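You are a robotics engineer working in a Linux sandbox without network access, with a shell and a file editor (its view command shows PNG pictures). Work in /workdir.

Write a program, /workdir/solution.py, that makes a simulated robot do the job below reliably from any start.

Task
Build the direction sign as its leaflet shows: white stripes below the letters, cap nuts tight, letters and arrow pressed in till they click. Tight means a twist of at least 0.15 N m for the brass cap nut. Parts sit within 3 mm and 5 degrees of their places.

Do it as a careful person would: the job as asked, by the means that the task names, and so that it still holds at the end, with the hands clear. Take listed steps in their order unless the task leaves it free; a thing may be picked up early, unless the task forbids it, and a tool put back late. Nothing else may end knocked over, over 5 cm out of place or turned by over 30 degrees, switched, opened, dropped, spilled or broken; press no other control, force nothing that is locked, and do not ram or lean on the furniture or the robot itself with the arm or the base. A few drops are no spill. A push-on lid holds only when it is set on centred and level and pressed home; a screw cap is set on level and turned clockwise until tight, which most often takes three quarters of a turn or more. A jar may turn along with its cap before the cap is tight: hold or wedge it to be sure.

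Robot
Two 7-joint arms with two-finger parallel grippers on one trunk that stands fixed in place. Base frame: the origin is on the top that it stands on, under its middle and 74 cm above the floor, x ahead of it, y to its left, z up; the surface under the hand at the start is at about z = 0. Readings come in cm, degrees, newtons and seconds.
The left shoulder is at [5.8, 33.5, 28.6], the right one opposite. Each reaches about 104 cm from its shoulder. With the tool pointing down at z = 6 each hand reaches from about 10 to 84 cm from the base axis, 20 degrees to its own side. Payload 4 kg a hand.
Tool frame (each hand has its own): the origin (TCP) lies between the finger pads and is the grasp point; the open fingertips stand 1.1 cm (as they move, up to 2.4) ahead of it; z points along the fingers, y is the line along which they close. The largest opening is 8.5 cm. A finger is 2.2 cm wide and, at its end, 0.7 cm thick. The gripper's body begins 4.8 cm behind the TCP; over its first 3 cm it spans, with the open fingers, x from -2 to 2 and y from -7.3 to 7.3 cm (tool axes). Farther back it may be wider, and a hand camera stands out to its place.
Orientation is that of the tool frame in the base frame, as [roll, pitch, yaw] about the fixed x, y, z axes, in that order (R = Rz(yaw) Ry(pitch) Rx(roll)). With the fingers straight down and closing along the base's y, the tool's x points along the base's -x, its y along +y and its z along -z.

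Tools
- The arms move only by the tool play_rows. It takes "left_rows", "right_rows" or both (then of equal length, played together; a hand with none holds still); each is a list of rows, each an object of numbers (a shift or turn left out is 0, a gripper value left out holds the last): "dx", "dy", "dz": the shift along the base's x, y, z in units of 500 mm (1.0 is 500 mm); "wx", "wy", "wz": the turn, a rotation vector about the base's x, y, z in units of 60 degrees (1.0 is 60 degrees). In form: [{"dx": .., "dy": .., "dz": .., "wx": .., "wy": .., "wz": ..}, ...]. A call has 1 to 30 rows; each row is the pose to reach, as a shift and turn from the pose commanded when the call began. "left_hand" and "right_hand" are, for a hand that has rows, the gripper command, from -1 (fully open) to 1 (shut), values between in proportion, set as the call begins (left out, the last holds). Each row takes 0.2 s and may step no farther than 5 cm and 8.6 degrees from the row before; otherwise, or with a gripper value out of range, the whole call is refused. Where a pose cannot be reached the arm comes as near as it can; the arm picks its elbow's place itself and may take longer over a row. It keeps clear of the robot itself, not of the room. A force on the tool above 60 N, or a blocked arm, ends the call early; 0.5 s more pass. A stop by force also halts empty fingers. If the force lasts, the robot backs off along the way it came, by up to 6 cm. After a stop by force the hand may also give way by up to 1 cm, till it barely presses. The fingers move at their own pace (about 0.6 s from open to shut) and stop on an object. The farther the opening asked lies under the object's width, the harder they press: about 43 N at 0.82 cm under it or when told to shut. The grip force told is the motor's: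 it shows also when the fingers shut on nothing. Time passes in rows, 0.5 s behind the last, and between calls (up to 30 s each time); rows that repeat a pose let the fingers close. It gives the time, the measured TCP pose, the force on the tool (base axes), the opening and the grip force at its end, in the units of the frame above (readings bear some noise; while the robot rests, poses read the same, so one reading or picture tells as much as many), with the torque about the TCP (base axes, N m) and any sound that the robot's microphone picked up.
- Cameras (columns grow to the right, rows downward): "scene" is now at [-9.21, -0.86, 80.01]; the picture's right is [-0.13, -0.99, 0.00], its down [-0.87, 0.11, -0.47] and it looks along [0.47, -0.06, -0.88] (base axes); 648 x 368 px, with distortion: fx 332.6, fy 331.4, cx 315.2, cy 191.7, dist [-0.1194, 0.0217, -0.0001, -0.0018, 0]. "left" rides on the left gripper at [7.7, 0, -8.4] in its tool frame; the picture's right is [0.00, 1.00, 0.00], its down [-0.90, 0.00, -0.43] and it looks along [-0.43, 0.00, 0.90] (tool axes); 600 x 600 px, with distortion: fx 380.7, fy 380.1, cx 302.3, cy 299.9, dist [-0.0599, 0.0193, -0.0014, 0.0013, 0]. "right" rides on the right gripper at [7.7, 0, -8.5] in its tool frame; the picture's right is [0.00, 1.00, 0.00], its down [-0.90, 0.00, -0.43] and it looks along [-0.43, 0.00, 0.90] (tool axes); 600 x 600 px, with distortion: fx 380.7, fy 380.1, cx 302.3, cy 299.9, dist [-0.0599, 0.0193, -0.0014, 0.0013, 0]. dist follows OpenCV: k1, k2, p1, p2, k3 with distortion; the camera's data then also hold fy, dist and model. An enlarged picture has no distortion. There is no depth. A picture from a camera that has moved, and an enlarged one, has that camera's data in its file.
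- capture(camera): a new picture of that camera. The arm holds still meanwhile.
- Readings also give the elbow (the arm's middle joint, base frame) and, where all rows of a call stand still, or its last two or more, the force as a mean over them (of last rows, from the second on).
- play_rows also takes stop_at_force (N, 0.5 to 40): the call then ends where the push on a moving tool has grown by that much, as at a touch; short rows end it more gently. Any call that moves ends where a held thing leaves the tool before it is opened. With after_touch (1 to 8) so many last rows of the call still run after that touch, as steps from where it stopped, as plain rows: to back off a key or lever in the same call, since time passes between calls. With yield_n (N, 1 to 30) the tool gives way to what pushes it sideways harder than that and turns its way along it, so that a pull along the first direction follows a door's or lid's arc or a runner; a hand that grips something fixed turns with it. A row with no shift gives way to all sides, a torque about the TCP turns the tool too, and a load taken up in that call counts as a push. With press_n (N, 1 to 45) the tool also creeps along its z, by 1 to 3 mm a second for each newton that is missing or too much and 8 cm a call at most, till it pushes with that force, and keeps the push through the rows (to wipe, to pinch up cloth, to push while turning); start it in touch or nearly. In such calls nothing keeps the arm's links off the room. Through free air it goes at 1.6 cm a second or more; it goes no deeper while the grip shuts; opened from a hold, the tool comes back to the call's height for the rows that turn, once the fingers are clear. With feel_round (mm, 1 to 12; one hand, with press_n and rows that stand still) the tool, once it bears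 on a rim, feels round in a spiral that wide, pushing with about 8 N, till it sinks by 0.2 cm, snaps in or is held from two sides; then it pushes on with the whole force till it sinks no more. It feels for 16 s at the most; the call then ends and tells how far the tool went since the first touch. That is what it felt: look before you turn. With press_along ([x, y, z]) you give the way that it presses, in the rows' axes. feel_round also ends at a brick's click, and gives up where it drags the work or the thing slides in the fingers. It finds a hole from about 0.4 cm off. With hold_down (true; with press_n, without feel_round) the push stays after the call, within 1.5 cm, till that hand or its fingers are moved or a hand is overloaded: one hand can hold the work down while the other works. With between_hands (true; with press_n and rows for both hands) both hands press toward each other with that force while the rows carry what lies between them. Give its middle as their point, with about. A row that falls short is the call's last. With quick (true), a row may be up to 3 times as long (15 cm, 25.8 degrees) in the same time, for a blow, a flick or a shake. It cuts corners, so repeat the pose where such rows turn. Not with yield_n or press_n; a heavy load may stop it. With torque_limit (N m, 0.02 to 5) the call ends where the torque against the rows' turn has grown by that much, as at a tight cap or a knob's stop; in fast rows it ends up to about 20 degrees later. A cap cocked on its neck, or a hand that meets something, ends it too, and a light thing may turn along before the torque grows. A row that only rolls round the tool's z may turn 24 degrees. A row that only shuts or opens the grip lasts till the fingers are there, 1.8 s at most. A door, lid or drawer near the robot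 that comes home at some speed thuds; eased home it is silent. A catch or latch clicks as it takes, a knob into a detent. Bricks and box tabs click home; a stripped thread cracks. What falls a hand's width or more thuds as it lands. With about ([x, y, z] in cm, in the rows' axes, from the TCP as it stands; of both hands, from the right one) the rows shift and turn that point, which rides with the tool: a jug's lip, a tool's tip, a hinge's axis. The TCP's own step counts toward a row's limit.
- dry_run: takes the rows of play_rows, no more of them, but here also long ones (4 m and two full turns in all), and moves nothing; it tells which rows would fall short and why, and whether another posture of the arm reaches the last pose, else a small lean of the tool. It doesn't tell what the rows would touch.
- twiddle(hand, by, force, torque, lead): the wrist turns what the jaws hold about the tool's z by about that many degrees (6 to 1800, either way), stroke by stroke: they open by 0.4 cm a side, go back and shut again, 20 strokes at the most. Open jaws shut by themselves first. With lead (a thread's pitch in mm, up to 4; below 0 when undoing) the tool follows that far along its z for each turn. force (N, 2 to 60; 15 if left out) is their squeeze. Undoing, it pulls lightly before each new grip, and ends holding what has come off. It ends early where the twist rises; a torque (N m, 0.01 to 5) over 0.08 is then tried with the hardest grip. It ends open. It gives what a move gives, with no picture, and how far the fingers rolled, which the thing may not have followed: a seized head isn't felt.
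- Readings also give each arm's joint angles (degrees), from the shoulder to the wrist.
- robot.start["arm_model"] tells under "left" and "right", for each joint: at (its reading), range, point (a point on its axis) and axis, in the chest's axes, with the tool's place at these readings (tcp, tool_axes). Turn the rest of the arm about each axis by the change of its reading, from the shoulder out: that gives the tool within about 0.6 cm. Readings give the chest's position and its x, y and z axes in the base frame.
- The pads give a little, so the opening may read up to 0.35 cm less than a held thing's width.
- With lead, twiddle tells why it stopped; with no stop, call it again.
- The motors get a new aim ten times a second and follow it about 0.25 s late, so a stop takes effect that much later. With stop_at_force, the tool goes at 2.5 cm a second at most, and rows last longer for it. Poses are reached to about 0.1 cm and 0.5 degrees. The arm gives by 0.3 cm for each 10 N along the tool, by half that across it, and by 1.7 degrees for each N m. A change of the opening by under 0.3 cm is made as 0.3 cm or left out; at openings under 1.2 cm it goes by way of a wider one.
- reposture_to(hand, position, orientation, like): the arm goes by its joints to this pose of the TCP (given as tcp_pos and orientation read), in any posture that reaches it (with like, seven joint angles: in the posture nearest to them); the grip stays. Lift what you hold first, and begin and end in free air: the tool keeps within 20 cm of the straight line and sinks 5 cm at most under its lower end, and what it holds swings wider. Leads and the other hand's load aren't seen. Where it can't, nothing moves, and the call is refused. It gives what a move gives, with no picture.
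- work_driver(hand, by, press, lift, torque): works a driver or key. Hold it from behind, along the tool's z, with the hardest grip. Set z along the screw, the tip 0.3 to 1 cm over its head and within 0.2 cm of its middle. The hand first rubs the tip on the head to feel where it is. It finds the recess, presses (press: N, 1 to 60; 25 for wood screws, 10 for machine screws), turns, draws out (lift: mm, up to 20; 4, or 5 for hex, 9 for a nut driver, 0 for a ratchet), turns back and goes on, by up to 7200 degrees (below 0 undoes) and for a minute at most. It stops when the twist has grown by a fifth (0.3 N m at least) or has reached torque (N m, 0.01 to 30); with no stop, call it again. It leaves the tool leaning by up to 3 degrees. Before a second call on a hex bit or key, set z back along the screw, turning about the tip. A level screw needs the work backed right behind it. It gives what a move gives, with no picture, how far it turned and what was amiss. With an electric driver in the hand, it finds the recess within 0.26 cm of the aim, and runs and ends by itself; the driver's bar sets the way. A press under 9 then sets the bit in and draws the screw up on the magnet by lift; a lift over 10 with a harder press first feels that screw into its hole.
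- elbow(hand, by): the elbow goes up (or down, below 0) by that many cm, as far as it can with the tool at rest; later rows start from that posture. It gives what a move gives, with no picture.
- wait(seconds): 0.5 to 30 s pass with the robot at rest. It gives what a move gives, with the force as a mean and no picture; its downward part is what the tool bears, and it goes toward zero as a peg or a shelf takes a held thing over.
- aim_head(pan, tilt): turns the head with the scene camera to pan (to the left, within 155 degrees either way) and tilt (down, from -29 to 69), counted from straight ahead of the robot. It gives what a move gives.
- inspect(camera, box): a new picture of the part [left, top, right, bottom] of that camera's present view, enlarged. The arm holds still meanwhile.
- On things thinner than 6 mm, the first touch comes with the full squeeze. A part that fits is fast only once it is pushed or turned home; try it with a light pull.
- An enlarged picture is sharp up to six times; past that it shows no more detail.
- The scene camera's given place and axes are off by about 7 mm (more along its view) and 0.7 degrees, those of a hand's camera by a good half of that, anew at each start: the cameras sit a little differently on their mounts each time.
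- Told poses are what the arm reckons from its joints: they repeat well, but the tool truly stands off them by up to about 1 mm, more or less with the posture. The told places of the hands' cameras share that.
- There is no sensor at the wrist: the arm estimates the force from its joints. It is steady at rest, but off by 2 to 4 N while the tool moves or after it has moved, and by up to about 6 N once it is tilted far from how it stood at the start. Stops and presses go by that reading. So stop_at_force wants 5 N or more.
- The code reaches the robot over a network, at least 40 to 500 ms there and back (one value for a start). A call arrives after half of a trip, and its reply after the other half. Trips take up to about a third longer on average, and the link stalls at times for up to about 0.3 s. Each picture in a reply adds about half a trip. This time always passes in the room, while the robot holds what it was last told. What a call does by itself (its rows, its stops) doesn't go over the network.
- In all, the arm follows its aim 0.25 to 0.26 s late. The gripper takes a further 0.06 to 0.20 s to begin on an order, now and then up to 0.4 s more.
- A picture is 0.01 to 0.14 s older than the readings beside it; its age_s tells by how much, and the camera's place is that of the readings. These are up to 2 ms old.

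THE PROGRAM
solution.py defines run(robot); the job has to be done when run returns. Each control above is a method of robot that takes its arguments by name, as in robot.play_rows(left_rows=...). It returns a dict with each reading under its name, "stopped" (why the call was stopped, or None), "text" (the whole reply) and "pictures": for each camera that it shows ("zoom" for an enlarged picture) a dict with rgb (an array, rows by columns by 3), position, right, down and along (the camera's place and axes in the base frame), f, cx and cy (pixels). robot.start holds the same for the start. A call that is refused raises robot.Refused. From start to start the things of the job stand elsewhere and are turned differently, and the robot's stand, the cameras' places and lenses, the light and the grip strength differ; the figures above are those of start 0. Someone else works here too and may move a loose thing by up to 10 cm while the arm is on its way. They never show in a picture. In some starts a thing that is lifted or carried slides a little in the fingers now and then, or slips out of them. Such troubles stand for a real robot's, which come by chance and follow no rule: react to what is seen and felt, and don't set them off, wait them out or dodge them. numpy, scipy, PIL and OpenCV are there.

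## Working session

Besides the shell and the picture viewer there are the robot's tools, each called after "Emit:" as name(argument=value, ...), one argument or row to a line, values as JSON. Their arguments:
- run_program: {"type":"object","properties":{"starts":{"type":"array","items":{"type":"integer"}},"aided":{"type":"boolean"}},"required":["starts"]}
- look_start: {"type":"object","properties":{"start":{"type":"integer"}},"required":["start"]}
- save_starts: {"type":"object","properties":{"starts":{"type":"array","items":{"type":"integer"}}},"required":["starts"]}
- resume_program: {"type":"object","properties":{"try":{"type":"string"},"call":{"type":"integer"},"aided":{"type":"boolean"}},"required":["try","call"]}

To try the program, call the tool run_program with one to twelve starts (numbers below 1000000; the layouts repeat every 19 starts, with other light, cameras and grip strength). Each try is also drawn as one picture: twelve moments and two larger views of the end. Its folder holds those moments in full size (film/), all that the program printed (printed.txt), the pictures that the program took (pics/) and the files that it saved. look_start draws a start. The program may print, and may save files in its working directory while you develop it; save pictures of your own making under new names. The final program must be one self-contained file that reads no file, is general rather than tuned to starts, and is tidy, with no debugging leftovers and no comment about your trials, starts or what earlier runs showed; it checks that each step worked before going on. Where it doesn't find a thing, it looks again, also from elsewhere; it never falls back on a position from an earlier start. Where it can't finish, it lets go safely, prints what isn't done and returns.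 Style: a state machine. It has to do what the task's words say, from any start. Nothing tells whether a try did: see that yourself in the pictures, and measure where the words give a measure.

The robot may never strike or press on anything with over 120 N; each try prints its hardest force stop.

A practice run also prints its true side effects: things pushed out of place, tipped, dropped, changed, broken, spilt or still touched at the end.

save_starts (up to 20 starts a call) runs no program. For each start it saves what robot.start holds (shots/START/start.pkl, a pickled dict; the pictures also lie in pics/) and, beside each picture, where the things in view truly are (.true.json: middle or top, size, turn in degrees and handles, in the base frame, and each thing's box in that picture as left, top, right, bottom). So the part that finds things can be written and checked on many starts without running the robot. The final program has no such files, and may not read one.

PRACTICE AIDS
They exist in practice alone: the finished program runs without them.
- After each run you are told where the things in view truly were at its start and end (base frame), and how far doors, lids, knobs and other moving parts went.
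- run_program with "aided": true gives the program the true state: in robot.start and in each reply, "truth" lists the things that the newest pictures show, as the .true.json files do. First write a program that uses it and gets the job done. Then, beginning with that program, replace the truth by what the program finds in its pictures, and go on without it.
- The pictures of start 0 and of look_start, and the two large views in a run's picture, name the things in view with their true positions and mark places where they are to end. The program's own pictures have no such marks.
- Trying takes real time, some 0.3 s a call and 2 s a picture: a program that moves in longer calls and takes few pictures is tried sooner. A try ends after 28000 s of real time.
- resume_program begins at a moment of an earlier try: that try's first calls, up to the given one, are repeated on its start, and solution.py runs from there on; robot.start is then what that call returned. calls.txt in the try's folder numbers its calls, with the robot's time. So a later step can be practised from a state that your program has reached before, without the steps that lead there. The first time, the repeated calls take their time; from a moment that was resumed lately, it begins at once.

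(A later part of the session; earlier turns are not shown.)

```bash
cd /workdir; cat src/75_watching.py
```

```text
# ---------------------------------------------------------------- looking at the work

IN_SEAT = (0.06, 0.06, 0.005, 0.02, 0.02, 0.2)         # the play of a part in its seat
PIN_CONTRAST = 0.02


def lies_on_face(kind, frame, picture):
    """Whether a picture shows pins on the upper side of a flat letter at a pose; None if it cannot tell."""
    if kind not in LETTERS or kind == "I" or abs(frame[2, 2]) < 0.7:
        return None
    frame = frame if frame[2, 2] < 0 else turned_over(kind, frame)
    disc = np.concatenate([circle(radius, corners=16) for radius in (0.08, 0.16, 0.24, 0.32)])
    plane, contrasts = np.c_[disc, np.ones(len(disc))], []
    for pin in LETTERS[kind][2]:
        points = apply(frame, np.c_[disc + pin, np.zeros(len(disc))])
        if picture.shows(points).all():
            blur = max(0.5, 0.03 * picture.scale(points[0]))
            light = np.log(picture.sample(picture.project(points)[None], blur)[0].mean(axis=1) + 8)
            contrasts.append(np.std(light - plane @ np.linalg.lstsq(plane, light, rcond=None)[0]))
    return min(contrasts) > PIN_CONTRAST if contrasts else None


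class Watcher:
    """Finds single parts and the sign exactly, with the hand cameras."""

    def __init__(self, eyes):
        self.eyes, self.body, self.bench = eyes, eyes.body, eyes.bench

    def view_from_above(self, point, away, hand, yaw):
        """Brings a camera over a point, that of the given hand if it can; returns the hand."""
        for hand in (hand, HANDS[hand == "left"]):
            if self.eyes.hand_view(hand, point, away, yaw + np.array([0, 30, -30, 60, -60, 90, -90, 135, -135, 180]), (20, 5, 35, -15)):
                return hand
        raise NoWay("no camera gets a view of the place")

    def hunt(self, kind, hand):
        """The loose parts of a kind. If none is known, looks where no picture has shown the table, then over the
        whole table from the head, and at last everywhere from close by; each time also at what was not made out."""
        eyes, tried = self.eyes, []
        for effort in range(3):
            if effort == 1:
                eyes.survey()
            eyes.unseen |= effort == 2
            eyes.search(kind)
            for place in eyes.riddles_round(self.bench.plate.middle, kind):
                if not self.bench.of_kind(kind) and all(np.linalg.norm(place - other) > 5 for other in tried):
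                    tried.append(place)
                    with contextlib.suppress(NoWay):
                        self.find_again(Part(kind, pose(place), 0.0), hand, 0, looks=1)
            if self.bench.of_kind(kind):
                break
        return self.bench.of_kind(kind)

    def find_again(self, part, hand, yaw, looks=2):
        """Looks at a loose part and its neighbours anew; returns the part, or None, and the picture."""
        self.bench.loose = [other for other in self.bench.loose if other is not part]
        slat, studied = part.kind in ROW_ACROSS, []
        for away, radius, round_by in (((42, 32, 0), (46, 32, 60)) if slat else ((24, 9, 0), (36, 17, 45)))[:looks]:
            hand = self.view_from_above(part.middle, away, hand, yaw + round_by)
            picture = self.body.view_of(hand, part.middle, radius)
            if slat:
                self.eyes.set_slats(picture, part.middle[:2] - radius, part.middle[:2] + radius)
            else:
                self.eyes.update(picture, part.middle, radius, expected=part)
            again = self.bench.nearest(part, radius)
            if not slat and (again is None or again.worth < SURE or part.failures):
                for place in [again.middle] * bool(again) + self.eyes.riddles_round(part.middle, part.kind, radius):
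                    if all(np.linalg.norm((place - other)[:2]) > 6 for other in studied):
                        studied.append(place)
                        self.study(part.kind, place, hand, picture)
                        again = self.bench.nearest(part, radius + STUDY_RADIUS)
                        if again and again.worth > SURE:
                            break
            if again:
                again.failures = part.failures
                if self.bench.seat_of(again) is not None and lies_on_face(part.kind, again.frame, picture):
                    again.frame = turned_over(part.kind, again.frame)
                return again, picture
        return None, None

    def study(self, kind, place, hand, picture):
        """Looks at a place from several sides, for a part that the picture from above may not have made out."""
        body, bench, pictures = self.body, self.bench, [picture]
        point, along = np.r_[place[:2], 2.5], heading(bench.plate.frame)
        yaws = along + 90 * round((yaw_of(body.tool(hand)) - along) / 90) + np.array([0, 25, -25])
        for quarter, tilt in itertools.product((0, 90), (45, -19)):
            if any(self.eyes.hand_view(hand, point, 26, yaws + quarter + half, (lean, 0.6 * lean + 5)) for half, lean in ((0, tilt), (180, 26 - tilt))):
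                pictures.append(body.view_of(hand, point, STUDY_RADIUS + 3))
        near = [part for part in bench.loose if part.kind in KIT and np.linalg.norm(part.middle - point) < STUDY_RADIUS]
        hunches = [part for part in near if part.kind == kind and (part.worth < SURE or np.linalg.norm(part.middle - place) < 1)]
        bench.loose = [part for part in bench.loose if part not in hunches and (part not in near or part.worth > SURE)]
        found = Study(kind, pictures, bench, body.room, point).part([part.frame for part in hunches])
        if found:
            bench.loose += [found] + [part for part in near if part not in bench.loose + hunches and np.linalg.norm(part.middle - found.middle) > 4]
        else:
            self.eyes.refuted += [part for part in hunches if part.worth < SURE and len(pictures) > 2]
            bench.loose += [part for part in near if part not in bench.loose + self.eyes.refuted]

    def refine(self, hand, part, frame, earlier):
        """The pose of a loose part from an earlier picture and a new one, or None if it has moved."""
        shape, cover = part.shape, self.bench.things(part)
        pictures = [earlier, self.body.view_of(hand, part.middle, shape.radius + 1.2)]
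        freedom = (0.5, 0.5, 0.2, 1, 1, 0.1) if part.kind in ROUND else (0.5, 0.5, 0.1, 0.3, 0.3, 2)
        stable = []
        if part.kind in LETTERS:
            freedom, stable = (0.5, 0.5, 0.3, 8, 8, 8), stable_near(part.kind, frame)
        if part.kind in ROW_ACROSS:
            stable = [shift(*frame[:2, 3], level) @ spin(z=heading(frame)) for level in (0, REST_TOP) if abs(frame[2, 3] - level) < 0.6]
        over = [place for way in look_alikes(part.kind, frame) for place in resting_places(part, way, earlier.eye, self.bench)]
        stable, over = ([fit_lying(shape, guess, pictures, COARSE_TO_FINE, cover, 0.3)[0] for guess in ways] for ways in (stable, over))
        ways = stable + over + [fit(shape, guess, pictures, freedom, COARSE_TO_FINE[1:], cover)[0] for guess in [frame] + stable]
        merits = np.array([merit(shape, way, pictures, cover) for way in ways])
        merits[:len(stable)] += 0.08 * np.abs(merits[:len(stable)])
        merits[len(stable):len(stable + over)] -= 10
        on_face = lies_on_face(part.kind, ways[merits.argmax()], pictures[1])
        if on_face is not None:
            merits -= [1000 * ((way[2, 2] < 0) != on_face) for way in ways]
        found = ways[merits.argmax()]
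        shares = [support(shape, found, [picture], cover, reach) for picture, reach in zip(pictures, (0.1, 0.03))]
        if shares[1] < 0.6:
            closer, share = fit_lying(shape, found, pictures[1:], COARSE_TO_FINE[1:], cover)
            if share > 0.7 and distance(closer, found) < 0.5:
                found, shares = closer, [share]
        DEBUG("refined", part.kind, apply(found, shape.middle), twist_between(frame, found).round(2), np.round(shares, 2), merits.round(), len(stable), len(over), "tilt", round(angle_between(found[:3, 2], UP)))
        DEBUG_PIC("refine", pictures[1], [(shape, found)], cover)
        return found if min(shares) > 0.45 else None

    def in_hand(self, hand, part, held, picture):
        """How a part lies in the fingers, in the tool frame, or None. It may have slid or swung between them."""
        tool, shape = self.body.tool(hand), part.shape
        pinched = np.abs(held[1, :3]) > 0.7
        freedom = np.r_[np.where(pinched, 0.05, 0.5), np.where(pinched, 6, 0.5)]
        found, share = fit(shape, tool @ held, [picture], freedom, COARSE_TO_FINE[2:])
        if share < 0.8 or distance(found, tool @ held) > 0.05:
            best = merit(shape, found, [picture])
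            best += 0.08 * abs(best)
            pivot = shift(z=finger_reach(self.body.opening(hand)) - 0.5)
            for x, z, angle in itertools.product((0, -0.45, 0.45), (0, 0.35, 0.7, -0.35), (0, -12, 12)):
                guess = tool @ shift(x, 0, z) @ pivot @ spin(y=angle) @ inverse(pivot) @ held
                other = fit(shape, guess, [picture], freedom, COARSE_TO_FINE[1:])
                worth = merit(shape, other[0], [picture])
                if worth > best:
                    (found, share), best = other, worth
        DEBUG("in hand", part.kind, twist_between(tool @ held, found).round(3), round(share, 2), "opening", self.body.opening(hand))
        DEBUG_PIC("hand", picture, [(shape, found)])
        return inverse(tool) @ found if share > 0.5 else None

    def locate_sign(self, pictures, reaches=COARSE_TO_FINE):
        """Fits the plate with what is built on it to the pictures; tells whether they bear that out."""
        bench, sign = self.bench, self.bench.whole_sign()
        cover = [(part.shape, part.frame) for part in bench.fixtures + bench.loose]
        guess = shift(*bench.plate.frame[:2, 3]) @ spin(z=heading(bench.plate.frame))
        frame, share = fit(sign, guess, pictures, LEVEL, reaches, cover)
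        firm = firm_support(sign, frame, pictures, cover)
        DEBUG("plate", frame[:3, 3], round(heading(frame), 2), twist_between(bench.plate.frame, frame).round(3), round(share, 2), round(firm, 2))
        DEBUG_PIC("plate", pictures[-1], [(sign, frame)], cover)
        if firm > 0.35:
            bench.plate.frame = frame
        return firm > 0.35

    def find_sign(self, hand):
        """Finds the sign from above; if it has been moved, from the head first. Returns the hand that looked."""
        for _ in range(2):
            hand = self.view_from_above(self.bench.plate.middle, 34, hand, yaw_of(self.body.tool(hand)))
            picture = self.body.picture(hand)
            if self.locate_sign([picture], (0.8, 0.6, 0.4) + COARSE_TO_FINE):
                return hand, picture
            self.eyes.find_plate()
        raise Trouble("the sign does not look as it should")

    def locate_seat(self, kind, seat, pictures):
        """The pose of a seat, from the stud or the slat that forms it."""
        goal = self.bench.plate.frame @ seat
        if kind in ROW_ACROSS:
            return goal
        name, base = ("stud", shift(*seat[:2, 3])) if kind in ROUND else (LETTERS[kind][0], seats(LETTERS[kind][0])[0])
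        cover = [(part.shape, part.frame) for part in self.bench.fitted() if part.kind != name]
        guess = self.bench.plate.frame @ base
        found, share = fit(SHAPES[name], guess, pictures, IN_SEAT, COARSE_TO_FINE[3:], cover)
        DEBUG("seat", name, twist_between(guess, found).round(3), round(share, 2))
        DEBUG_PIC("seat", pictures[-1], [(SHAPES[name], found)], cover)
        return found @ inverse(guess) @ goal

    def seated(self, hand, kind, seat):
        """How high a part stands above its seat, or None if the hand camera does not show it in place."""
        bench, shape = self.bench, SHAPES[kind]
        frame = bench.plate.frame @ seat
        picture = self.body.view_of(hand, apply(frame, shape.middle), shape.radius + 3)
        sign, cover = bench.whole_sign(), [(shape, frame), (shape, frame @ shift(z=0.5))]
        plate, share = fit(sign, bench.plate.frame, [picture], (0.2, 0.2, 0.005, 0.01, 0.01, 0.2), cover=cover)
        if share > 0.35:
            bench.plate.frame = plate
        frame = bench.plate.frame @ seat
        tilt, cover = 3 if kind in LETTERS else 0.3, [(sign, bench.plate.frame)]
        fits = [fit(shape, frame @ shift(z=height), [picture], (0.03, 0.03, 0.5, tilt, tilt, 0.5), COARSE_TO_FINE[1:], cover)
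                for height in (0, 0.3, 0.6)]
        found, share = max(fits, key=lambda way: merit(shape, way[0], [picture], cover))
        off = inverse(frame) @ found
        DEBUG("seated", kind, twist_between(frame, found).round(3), round(share, 2), bench.plate.frame[:3, 3], round(heading(bench.plate.frame), 2))
        DEBUG_PIC("seated", picture, [(shape, found), (sign, bench.plate.frame)], cover)
        return off[2, 3] if share > 0.5 and in_place(kind, off) and not lies_on_face(kind, found, picture) else None

    def shows_built(self, picture, part):
        """Whether a picture of the whole sign bears out a part that has been built in."""
        frame = self.bench.plate.frame @ part.frame
        cover = [(other.shape, other.frame) for other in self.bench.fitted() if distance(other.frame, frame) > 0.1]
        found, share = fit(part.shape, frame, [picture], (0.05, 0.05, 0.02, 0.3, 0.3, 0.5), COARSE_TO_FINE[2:], cover)
        DEBUG("review", part.kind, twist_between(frame, found).round(2), round(share, 2))
        return share > 0.5 and distance(found, frame) < 0.25
```

```bash
cd /workdir; sed -n 1,300p src/80_job.py
```

```text
# ---------------------------------------------------------------- the job

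ROLL_STEP, PRESS_FORCE, PLATE_PULL = 22.5, 45, 4.7
NUT_GRIP = 0.3 + finger_reach(NUT_WIDTH)       # the TCP's height over a nut's seat while it is turned
MOST_TROUBLES, SPARE_TRIES = 30, 8


def load_spheres(shape, held):
    """Spheres round a held part, in the tool frame."""
    if shape.radius < 4:
        return np.array([(*apply(held, shape.middle), shape.radius)])
    return np.array([(*apply(held, (x, y, 0.3)), 2.0) for x in np.linspace(-12.6, 12.6, 10) for y in (-1.5, 1.5)])


class Job:
    """A state machine: each state is a method that returns the next one, or raises Trouble."""

    def __init__(self, robot):
        self.body, self.bench = Body(robot), Bench()
        self.eyes = Eyes(self.body, self.bench)
        self.watcher = Watcher(self.eyes)
        self.hand = HANDS[0]
        self.ready = False
        self.troubles, self.last_trouble, self.surveyed_at = 0, None, 0
        self.tries = dict.fromkeys(ORDER, 0)
        self.faults, self.reviewed = [], set()
        self.begin(None)

    def begin(self, part):
        """Forgets all about the last part."""
        self.part = part
        self.transfer = self.first_view = self.axis = None
        self.seat = None            # where the part is going, relative to the plate
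        self.held = None            # its pose in the tool frame while the fingers have it
        self.placed = False         # it has been let go at its seat
        self.fast = False           # it has been turned tight or pressed home
        self.misses = self.efforts = self.to_turn = self.body.clicks = 0

    def run(self, state):
        while state:
            DEBUG_STEP(self, state)
            try:
                state = state()
            except Exception as trouble:
                DEBUG; isinstance(trouble, Trouble) or DEBUG("CRASH", __import__("traceback").format_exc())
                DEBUG("TROUBLE", trouble, self.body.tool(self.hand)[:3, 3].round(1), self.body.opening(self.hand))
                self.last_trouble = str(trouble)
                self.troubles += 1
                if self.troubles > MOST_TROUBLES + 4:
                    break
                state = self.recover
        self.report()

    def report(self):
        faults = self.faults + [f"{len(self.bench.free_seats(kind))} {kind} not built in" for kind in self.bench.to_do()]
        print(f"Not done: {'; '.join(faults)}. The last trouble: {self.last_trouble}." if faults else "The sign is built.")
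        DEBUG; print("troubles", self.troubles)

    def tool_for(self, height):
        """The tool pose at which the held part is so far above its goal."""
        return shift(z=height) @ self.transfer.goal @ inverse(self.held)

    def height(self):
        return (self.body.tool(self.hand) - self.tool_for(0))[2, 3]

    def planner(self):
        return Planner(self.body, self.bench, self.part, self.eyes.grid[self.eyes.unseen])

    def plan(self):
        """Works out how to take the part; returns the state to go on with."""
        kind, plate = self.part.kind, self.bench.plate.frame
        self.transfer, final = self.planner().plan([plate @ seat for seat in self.bench.free_seats(kind)], kind == "nut", 0.57 * (kind == "I"))
        if self.transfer is None:
            doubtful = [part for part in self.bench.loose if part is not self.part and part.worth < SURE and distance(part.frame, self.part.frame) < 6]
            self.bench.loose = [part for part in self.bench.loose if part not in doubtful]
            return self.plan() if doubtful else self.sweep
        self.hand = self.transfer.hand
        self.seat = min(self.bench.free_seats(kind), key=lambda seat: distance(plate @ seat, self.transfer.goal)) if final else None
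        DEBUG("plan", kind, self.part.middle.round(1), self.hand, "final" if final else "by way of", self.transfer.goal[:3, 3].round(1), round(angle_between(self.transfer.goal[:3, 2], UP)), "cost", round(self.transfer.cost, 1), "grasp", self.transfer.grasp.width, self.transfer.grasp.angle, round(self.transfer.grasp.offset, 2), self.transfer.grasp.depth, round(self.transfer.grasp.quality, 2))
        return self.take

    # ---- finding and taking a part

    def set_up(self):
        self.eyes.set_up()
        self.ready = True
        return self.make_room

    def nut_postures(self, seat):
        """The ways in which a hand can stand round a nut in a seat and turn it, with their costs."""
        ways = []
        for hand, yaw in itertools.product(HANDS, range(0, 360, 30)):
            tool = pointing_down(seat[:3, 3] + NUT_GRIP * UP, yaw)
            rolled = [tool @ spin(z=angle) for angle in range(0, FIRST_STROKE + 1, 27)]
            _, cost = self.body.reach(hand, [shift(z=HOVER) @ tool] + rolled, opening=NUT_WIDTH + FINGER_PLAY)
            ways += [(cost, hand, tool)] * math.isfinite(cost)
        return ways

    def make_room(self):
        """If the plate lies too close to the robot for all nuts to be turned, pulls it off a little by a stud."""
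        body, plate = self.body, self.bench.plate

        def room(frame):
            return min(3, *(sum(way[0] < 3 for way in self.nut_postures(frame @ seat)) for seat in seats("nut")))

        before, options = room(plate.frame), []
        for stud in STUDS if before < 3 else ():
            moved = plate.frame @ shift(*PLATE_PULL * unit(stud))
            pushed = [part for part in self.bench.fixtures + self.bench.loose
                      if plate.shape.gap(apply(inverse(moved) @ part.frame, part.shape.edges[:, :3])).min() < 0.3]
            gain = room(moved) - before - sum(0.6 if part in self.bench.loose else 3 for part in pushed)
            for hand, yaw in itertools.product(HANDS, range(0, 360, 45)) if gain > 0 else ():
                tool = pointing_down(apply(plate.frame, (*stud, STUD_TOP - 1.5 + finger_reach(0))), yaw)
                poses = [shift(z=HOVER) @ tool, tool, moved @ inverse(plate.frame) @ tool]
                options.append((body.reach(hand, poses, opening=3)[1] - 5 * gain, hand, poses))
        cost, hand, poses = min(options, key=lambda option: option[0], default=(math.inf, None, None))
        DEBUG("room", before, cost, hand, poses and (poses[2] - poses[1])[:3, 3])
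        if math.isfinite(cost):
            self.hand = hand
            body.travel(hand, poses[0], poses[1:], 3)
            if body.line(hand, poses[1], step=0.5, stop_at_force=10) or abs(body.grip(hand, 0, 1) - 0.5) > 0.3:
                raise Trouble("the fingers missed the plate's stud")
            for _ in range(2):
                body.line(hand, shift(*(poses[2] - body.tool(hand))[:2, 3]) @ body.aims[hand], step=0.4, stop_at_force=30)
            body.grip(hand, 3)
            self.let_go()
            self.eyes.survey()
        return self.choose

    def choose(self):
        """Picks the next part in the leaflet's order. A letter that cannot be done is left out."""
        self.begin(None)
        if self.troubles > MOST_TROUBLES:
            return self.finish
        tired = [kind for kind in self.bench.to_do() if self.tries[kind] > SPARE_TRIES + 2 * KIT.get(kind, 1)]
        kind = next((kind for kind in self.bench.to_do() if not (kind in LETTERS and kind in tired)), None)
        if kind is None or kind in tired:
            return self.review
        self.tries[kind] += 1
        if self.troubles >= self.surveyed_at + 3:
            self.surveyed_at = self.troubles
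            self.eyes.survey()
        parts = self.watcher.hunt(kind, self.hand)
        if not parts:
            self.tries[kind] += SPARE_TRIES
            raise Trouble(f"no {kind} was found")
        here = self.body.tool(self.hand)[:3, 3]
        self.begin(min(parts, key=lambda part: (part.failures, part.worth < SURE, np.linalg.norm(part.middle - here))))
        with contextlib.suppress(Trouble):
            self.plan()
        return self.look

    def look(self):
        """Finds the part anew from above and plans its way from where it really lies."""
        yaw = yaw_of(self.transfer.start @ self.transfer.grasp.tool if self.transfer else self.body.tool(self.hand))
        self.part, self.first_view = self.watcher.find_again(self.part, self.hand, yaw)
        if self.part is None:
            return self.choose
        self.seat = self.bench.seat_of(self.part)
        if self.seat is not None:
            self.bench.loose.remove(self.part)
            self.placed = True
            return self.check
        return self.plan()

    def sweep(self):
        """Pushes a part that cannot be taken as it lies to where there is more room."""
        body, (self.hand, path) = self.body, self.planner().sweep()
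        DEBUG("sweep", self.part.middle.round(1), self.hand, path[1][:3, 3].round(1), path[-1][:3, 3].round(1), path[1][:3, 2].round(2))
        body.travel(self.hand, path[0], path[1:], 0)
        if body.line(self.hand, path[1], step=0.5, stop_at_force=12):
            raise Trouble("the fingers touched something")
        body.line(self.hand, path[-1], step=0.5, stop_at_force=15)
        self.part.frame = pose((body.tool(self.hand) - path[1])[:3, 3]) @ self.part.frame
        body.move(self.hand, pose(0.1 * (path[1] - path[-1])[:3, 3] + 0.4 * UP) @ body.tool(self.hand))
        self.let_go()
        return self.choose

    def take(self):
        body, hand, part, grasp = self.body, self.hand, self.part, self.transfer.grasp
        tool = self.transfer.start @ grasp.tool
        body.travel(hand, tool @ shift(z=-HOVER), [tool], grasp.width + FINGER_PLAY)
        frame = self.watcher.refine(hand, part, self.transfer.start, self.first_view)
        if frame is None:
            raise Trouble(f"the {part.kind} is not where it was")
        change = twist_between(self.transfer.start, frame)
        part.frame = self.transfer.start = frame
        depth = grasp.pinch.depths(frame, grasp.angle, lambda points: self.bench.gap(points, part))[grasp.offset]
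        if np.linalg.norm(change[:3]) > 0.6 or np.linalg.norm(change[3:]) > 5 or depth < grasp.depth - 0.16:
            self.misses += 1
            if self.misses > 3:
                raise Trouble(f"the pictures do not agree on how the {part.kind} lies")
            return self.plan()
        self.misses = 0
        grasp = self.transfer.grasp = Grasp(grasp.pinch, grasp.angle, grasp.offset, min(depth, grasp.depth), grasp.flipped)
        tool = frame @ grasp.tool
        body.move(hand, tool @ shift(z=-HOVER), tool @ shift(z=-2.2), step=2)
        if body.line(hand, tool, step=0.5, stop_at_force=10):
            raise Trouble("the fingers touched something")
        body.grip(hand, 0, 1)
        DEBUG("gripped", body.opening(hand), body.reading[hand + "_finger_force"], body.force(hand), twist_between(tool, body.tool(hand)).round(3))
        if not self.holding():
            raise Trouble(f"the fingers missed the {part.kind}")
        step = self.planner().way_out()
        self.bench.loose.remove(part)
        self.hold(inverse(grasp.tool))
        if step is not None and step.any():
            body.line(hand, pose(step + 0.2 * unit(step) + 0.1 * UP) @ tool, step=0.3, stop_at_force=12)
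        body.rise(hand)
        return self.put_down if self.seat is None else self.aim

    def hold(self, held):
        self.held = held
        self.body.arms[self.hand].load = np.zeros((0, 4)) if held is None else load_spheres(self.part.shape, held)

    def holding(self):
        return abs(self.body.opening(self.hand) - self.transfer.grasp.width + 0.1) < 0.4

    def keep_hold(self):
        if not self.holding():
            raise Trouble(f"the {self.part.kind} has left the fingers")

    def check_held(self):
        """Finds how the part lies in the fingers; returns the picture."""
        body, hand, part = self.body, self.hand, self.part
        picture = body.view_of(hand, apply(body.tool(hand) @ self.held, part.shape.middle), part.shape.radius + 1.5)
        held = self.watcher.in_hand(hand, part, self.held, picture) if self.holding() else None
        if held is None:
            raise Trouble(f"the {part.kind} is not in the fingers as it should be")
        self.hold(held)
        return self.with_load(picture)

    def with_load(self, picture):
        picture.cover.append((self.part.shape, self.body.tool(self.hand) @ self.held))
        return picture

    def let_go(self):
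        """Opens the fingers if they grip something, and backs off along them."""
        body, hand = self.body, self.hand
        if body.reading[hand + "_finger_force"] > 8 and body.opening(hand) > 0.1:
            body.grip(hand, body.opening(hand) + FINGER_PLAY, 2)
        self.hold(None)
        body.line(hand, body.tool(hand) @ shift(z=-HOVER), step=1.5)

    def set_down(self, tool):
        """Lowers the part to a tool pose, or till it touches, and leaves it there."""
        self.body.line(self.hand, tool, step=0.3, stop_at_force=8)
        self.part.frame = self.body.tool(self.hand) @ self.held
        self.bench.loose.append(self.part)
        self.let_go()
        return self.choose

    def put_down(self):
        """Puts the part on the table, from where it can be taken in a better way."""
        self.body.travel(self.hand, self.tool_for(3), [self.tool_for(0)])
        with contextlib.suppress(Trouble):
            self.check_held()
        self.keep_hold()
        self.body.move(self.hand, self.tool_for(2))
        return self.set_down(self.tool_for(0))

    # ---- building it in

    def stations(self):
        """Poses near the goal from which the camera sees the sign past the held part: for a slat, one for each end."""
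        body, hand, plate = self.body, self.hand, self.bench.plate.frame
        over = self.tool_for(entry_depth(self.part.kind))
        if self.part.kind not in ROW_ACROSS:
            return [shift(z=8 if body.reach(hand, [shift(z=8) @ over, over])[0] is not None else 3) @ over]
        sign, options = self.bench.whole_sign(), []
        for x, y in itertools.product((-14, -8, 0, 8, 14), (-10, 10)):
            tool = shift(z=10) @ over @ shift(x, y)
            posture, _ = body.reach(hand, [tool, over], TRAVEL_FLOOR)
            if posture is not None:
                view = body.foreseen(hand, tool, posture)
                points = sign.edges_seen_from(apply(inverse(plate), view.eye))[0]
                points = points[view.shows(apply(plate, points), [(self.part.shape, tool @ self.held)], 0.3)]
                options.append(([np.sum(np.linalg.norm(points - apply(self.seat, (along, 0, 0)), axis=1) < 4) * view.scale(
                    apply(plate @ self.seat, (along, 0, 0))) for along in (-STUD_ALONG, STUD_ALONG)], tool))
        return [max(options, key=lambda option: option[0][end], default=(0, shift(z=3) @ over))[1] for end in (0, 1)]

    def aim(self):
        """Finds the held part and its seat in the same pictures."""
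        body, hand, kind = self.body, self.hand, self.part.kind
        pictures = []
        for station in self.stations():
            body.travel(hand, station, [self.tool_for(entry_depth(kind) + 2), self.tool_for(0)])
            self.check_held()
            pictures.append(self.with_load(body.picture(hand)))
        if not self.watcher.locate_sign(pictures, (0.6, 0.4) + COARSE_TO_FINE):
            return self.follow_sign
        self.set_goal(self.bench.plate.frame @ self.seat)
        body.move(hand, self.tool_for(entry_depth(kind) + 2))
        body.rest(hand)
        close = self.check_held()
        pictures.append(self.with_load(body.picture(hand)))
        if not self.watcher.locate_sign(pictures, COARSE_TO_FINE[2:]):
            return self.follow_sign
        self.set_goal(self.watcher.locate_seat(kind, self.seat, [pictures[-1], close]))
```

```bash
cd /workdir; sed -n 300,560p src/80_job.py
```

```text
        self.set_goal(self.watcher.locate_seat(kind, self.seat, [pictures[-1], close]))
        return self.insert

    def set_goal(self, seat):
        """Of the ways in which the part fits its seat, it keeps the one that was planned."""
        self.transfer.goal = min(equivalents(self.part.kind, seat), key=lambda frame: np.linalg.norm(twist_between(frame, self.transfer.goal)[3:]))

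    def follow_sign(self):
        """The sign is not where it was: finds it again from the head."""
        self.misses += 1
        self.eyes.find_plate()
        if self.misses > 2:
            raise Trouble("the sign does not look as it should")
        self.set_goal(self.bench.plate.frame @ self.seat)
        return self.aim

    def insert(self):
        body, hand, kind = self.body, self.hand, self.part.kind
        above = self.tool_for(entry_depth(kind) + 0.4)
        body.move(hand, above, step=1)
        body.trim(hand, above)
        DEBUG("over the seat", twist_between(above, body.tool(hand)).round(3), body.force(hand))
        body.line(hand, self.tool_for(release_height(kind)), step=0.2, stop_at_force=10)
        DEBUG("inserted", kind, "height", round(self.height(), 3), body.force(hand), twist_between(self.tool_for(self.height()), body.tool(hand)).round(3))
        if not self.gone_in() and kind != "nut":
            self.feel()
        if self.gone_in():
            return self.start_thread if kind == "nut" else self.release
        self.misses += 1
        if self.misses > 3:
            raise Trouble(f"the {kind} does not go in")
        return self.aim

    def gone_in(self):
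        kind = self.part.kind
        self.keep_hold()
        return self.height() < (entry_depth(kind) + 0.15 if kind == "nut" else 1.5 if kind == "barrel" else release_height(kind) + 0.25)

    def feel(self):
        """Feels round for the holes with a light push, and goes on into them."""
        body, hand, kind = self.body, self.hand, self.part.kind
        body.play(hand, [body.aims[hand]] * 2, press_n=9, feel_round=3, press_along=[0, 0, -1])
        DEBUG("felt", round(self.height(), 3), body.force(hand), twist_between(self.tool_for(self.height()), body.tool(hand)).round(3))
        if release_height(kind) + 0.1 < self.height() < entry_depth(kind) - 0.2:
            body.line(hand, shift(z=release_height(kind) - self.height()) @ body.tool(hand), step=0.2, stop_at_force=10)

    def release(self):
        self.placed = True
        self.let_go()
        return self.check

    def check(self):
        """Looks whether the part is in its seat, and has it made fast if it still has to be."""
        kind, seat = self.part.kind, self.bench.plate.frame @ self.seat
        near = distance(self.body.tool(self.hand), seat) < 12
        height = self.watcher.seated(self.hand, kind, self.seat) if near else None
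        if height is None:
            self.hand, _ = self.watcher.find_sign(self.hand)
            seat = self.bench.plate.frame @ self.seat
            self.hand = self.watcher.view_from_above(seat[:3, 3], 20, self.hand, yaw_of(self.body.tool(self.hand)))
            height = self.watcher.seated(self.hand, kind, self.seat)
        if height is None:
            self.part.frame, self.placed = seat, False
            self.watcher.find_again(self.part, self.hand, yaw_of(self.body.tool(self.hand)))
            raise Trouble(f"the {kind} is not in its seat")
        if kind in LETTERS:
            self.fast = self.efforts > 0 and height < 0.1 and self.body.clicks > 0
        if (kind in LETTERS or kind == "nut") and not self.fast:
            self.efforts += 1
            if self.efforts <= 3:
                return self.press if kind in LETTERS else self.return_to_nut
            if not (kind in LETTERS and self.body.clicks):
                self.faults.append(f"the {kind} is in place but not fast")
        self.bench.built.append(Part(kind, self.seat))
        return self.choose

    # ---- nuts

    def start_thread(self):
        """Turns the nut on its stud with a light push, until it can be let go."""
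        body, hand = self.body, self.hand
        tool = body.tool(hand)
        about = pose(apply(tool, self.held[:3, 3]))
        self.placed = True
        self.hold(None)
        if body.line(hand, *(shift(z=-0.15) @ about @ spin(z=-angle) @ inverse(about) @ tool for angle in np.linspace(0, FIRST_STROKE, 18))):
            raise Trouble("the hand was stopped at the nut")
        self.axis, self.to_turn = about[:3, 3], 360 * NUT_TURNS - FIRST_STROKE
        return self.tighten

    def return_to_nut(self):
        """Brings a hand back round a nut that is on its stud."""
        body, ways = self.body, self.nut_postures(self.bench.plate.frame @ self.seat)
        if not ways:
            raise Trouble("no hand gets round the nut")
        _, self.hand, tool = min(ways, key=lambda way: way[0] + 4 * (self.efforts % 2 == (way[1] != self.hand)))
        body.travel(self.hand, shift(z=HOVER) @ tool, [tool], NUT_WIDTH + FINGER_PLAY)
        height = self.watcher.seated(self.hand, "nut", self.seat)
        self.axis = apply(self.bench.plate.frame, self.seat[:3, 3])
        if height is None or body.line(self.hand, self.at_nut(yaw_of(tool)), step=0.5, stop_at_force=10):
            raise Trouble("the fingers do not get round the nut")
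        self.to_turn = 360 * max(height / NUT_PITCH, 1)
        return self.tighten

    def at_nut(self, yaw):
        """The tool pose for turning the nut."""
        return pointing_down((*self.axis[:2], (self.bench.plate.frame @ self.seat)[2, 3] + NUT_GRIP), yaw)

    def roll_room(self, tool, way):
        """The angles through which the hand can roll from a pose where it stands, one for each row."""
        arm = self.body.arms[self.hand]
        posture, angles = self.body.posture(self.hand), []
        least = min(4, arm.limit_room(posture) - 0.5)
        closest = min(0.3, self.body.clearance(self.hand, posture, None, False)[0] - 0.1)
        for angle in way * ROLL_STEP * np.arange(1, 12):
            wrist = max(abs(posture[6]), 130)
            (posture,), (reached,) = arm.settle(posture, tool @ spin(z=angle))
            if (not reached or arm.limit_room(posture) < least or abs(posture[6]) > wrist
                    or self.body.clearance(self.hand, posture, None, False)[0] < closest):
                break
            angles.append(angle)
        return angles

    def roll(self, way, most=360):
        """Rolls the hand about the nut's axis, clockwise with the thread's lead or back; returns by how much."""
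        body, hand = self.body, self.hand
        tool = self.at_nut(yaw_of(body.aims[hand]))
        angles = self.roll_room(tool, way)[:math.ceil(most / ROLL_STEP)]
        rolled = [tool @ spin(z=angle) @ shift(z=max(angle, 0) / 360 * NUT_PITCH) for angle in angles]
        if body.play(hand, subdivide(body.aims[hand], [tool]) + rolled):
            raise Trouble("the hand was stopped at the nut")
        DEBUG("roll", way * len(angles) * ROLL_STEP, body.posture(hand).round(), (body.tool(hand) - tool)[:3, 3].round(2), body.force(hand), body.reading[hand + "_ft_torque"][2], level=2)
        return len(angles) * ROLL_STEP

    def tighten(self):
        """Turns the nut with the hardest grip until a further full turn no longer lowers it."""
        body, hand = self.body, self.hand
        wanted, before = self.to_turn, math.inf
        body.grip(hand, NUT_WIDTH + FINGER_PLAY, 1)
        self.roll(-1)
        for _ in range(6):
            while wanted > 0:
                if abs(body.grip(hand, 0, 1) - NUT_WIDTH) > 0.4:
                    raise Trouble("the nut is not between the fingers")
                turned = self.roll(1, max(wanted, 2 * ROLL_STEP))
                if turned < 2 * ROLL_STEP:
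                    raise Trouble("there is no room to turn the nut")
                wanted -= turned
                body.grip(hand, NUT_WIDTH + FINGER_PLAY, 1)
                self.roll(-1)
            height = self.watcher.seated(hand, "nut", self.seat)
            if height is None:
                raise Trouble("the nut is not on its stud")
            if before - height < NUT_PITCH / 2 and height < 0.25:
                self.fast = True
                return self.release
            wanted, before = 360, height
        raise Trouble("the nut does not come tight")

    # ---- letters

    def press(self):
        """Presses a letter home with the shut fingertips, between its pins."""
        body, pins = self.body, np.array(LETTERS[self.part.kind][2])
        frame = self.bench.plate.frame @ self.seat
        top = apply(frame, (*pins.mean(axis=0), LETTER_THICKNESS)) + finger_reach(0) * UP
        line = heading(frame) + math.degrees(math.atan2(*(pins[1] - pins[0])[::-1]))
        solid = self.part.shape.prisms[0].across(pins.mean(axis=0)) < 0.1       # else the fingertips have to span the hollow
        yaws = [yaw_of(body.tool(self.hand))] * bool(solid) + [line, line + 180]
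        options = []
        for hand, yaw in itertools.product(HANDS, yaws):
            tool = pointing_down(top, yaw)
            _, cost = body.reach(hand, [shift(z=2) @ tool, shift(z=-2) @ tool], opening=0)
            away = np.linalg.norm(twist_between(body.tool(hand), tool)[3:]) / 60 + 3 * (hand != self.hand)
            options.append((cost + away, hand, tool))
        _, hand, tool = min(options, key=lambda option: option[0])
        self.hand = hand
        body.travel(hand, shift(z=2) @ tool, [tool], 0)
        body.trim(hand, shift(z=2) @ tool, 0.1)
        body.line(hand, tool, step=0.3, stop_at_force=8)
        DEBUG("touch", (body.tool(hand) - tool)[:3, 3].round(3), body.force(hand))
        if (body.tool(hand) - tool)[2, 3] > 0.6:
            raise Trouble("something lies over the letter")
        body.play(hand, [body.aims[hand]] * 12, press_n=PRESS_FORCE)
        if not body.clicks and self.efforts > 1:
            body.line(hand, shift(z=-0.22) @ body.aims[hand], step=0.05)
        DEBUG("pressed", (body.tool(hand) - tool)[:3, 3].round(3), body.force(hand), body.clicks)
        body.move(hand, shift(z=1) @ tool, step=1)
        body.move(hand, shift(z=HOVER - 1) @ tool, opening=5)
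        return self.check

    # ---- when a step has not worked, and the end

    def recover(self):
        """Gets the hand clear, and goes on from what is known."""
        body, hand, part = self.body, self.hand, self.part
        if self.held is not None:
            body.grip(hand, 0, 2)
            if self.holding():
                return self.put_back
            self.hold(None)
            part.frame = shift(*body.tool(hand)[:2, 3])
            self.placed = self.seat is not None and distance(part.frame, self.bench.plate.frame @ self.seat) < 6
            body.rise(hand)
            if not self.placed:
                self.watcher.find_again(part, hand, yaw_of(body.tool(hand)))
        elif body.raised(hand, body.tool(hand))[2, 3] > body.tool(hand)[2, 3] + 0.1:
            self.let_go()
        if self.troubles > MOST_TROUBLES:
            return self.finish
        if part is not None:
            part.failures += 1
        return self.check if self.placed else self.choose if self.ready else self.set_up

    def put_back(self):
        """Returns the part to where it was taken from; if that has failed, sets it down on the spot."""
        self.efforts += 1
        self.part.failures += 1
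        if self.efforts > 2:
            return self.set_down(shift(z=-apply(self.body.tool(self.hand) @ self.held, self.part.shape.corners)[:, 2].min()) @ self.body.tool(self.hand))
        tool = self.transfer.start @ self.transfer.grasp.tool
        self.body.travel(self.hand, self.body.raised(self.hand, tool), [tool])
        return self.set_down(tool)

    def review(self):
        """Looks over the whole sign; a nut or letter that does not show in its place is checked from close by."""
        if self.bench.built:
            self.hand, picture = self.watcher.find_sign(self.hand)
            for part in self.bench.built:
                key = part.frame.tobytes()
                if part.kind in (*LETTERS, "nut") and key not in self.reviewed and not self.watcher.shows_built(picture, part):
                    self.reviewed.add(key)
                    self.bench.built.remove(part)
                    self.begin(part)
                    self.seat, self.placed, self.fast, self.efforts, self.body.clicks = part.frame, True, True, 1, 1
                    return self.check
        return self.finish

    def finish(self):
        for hand in HANDS:
            self.body.park(hand)
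        return None


def run(robot):
    DEBUG; robot = DebugRobot(robot)
    DEBUG; return DEBUG_RUN(robot, None if DEBUG_RESUME else Job(robot))
    job = Job(robot)
    job.run(job.set_up)
```

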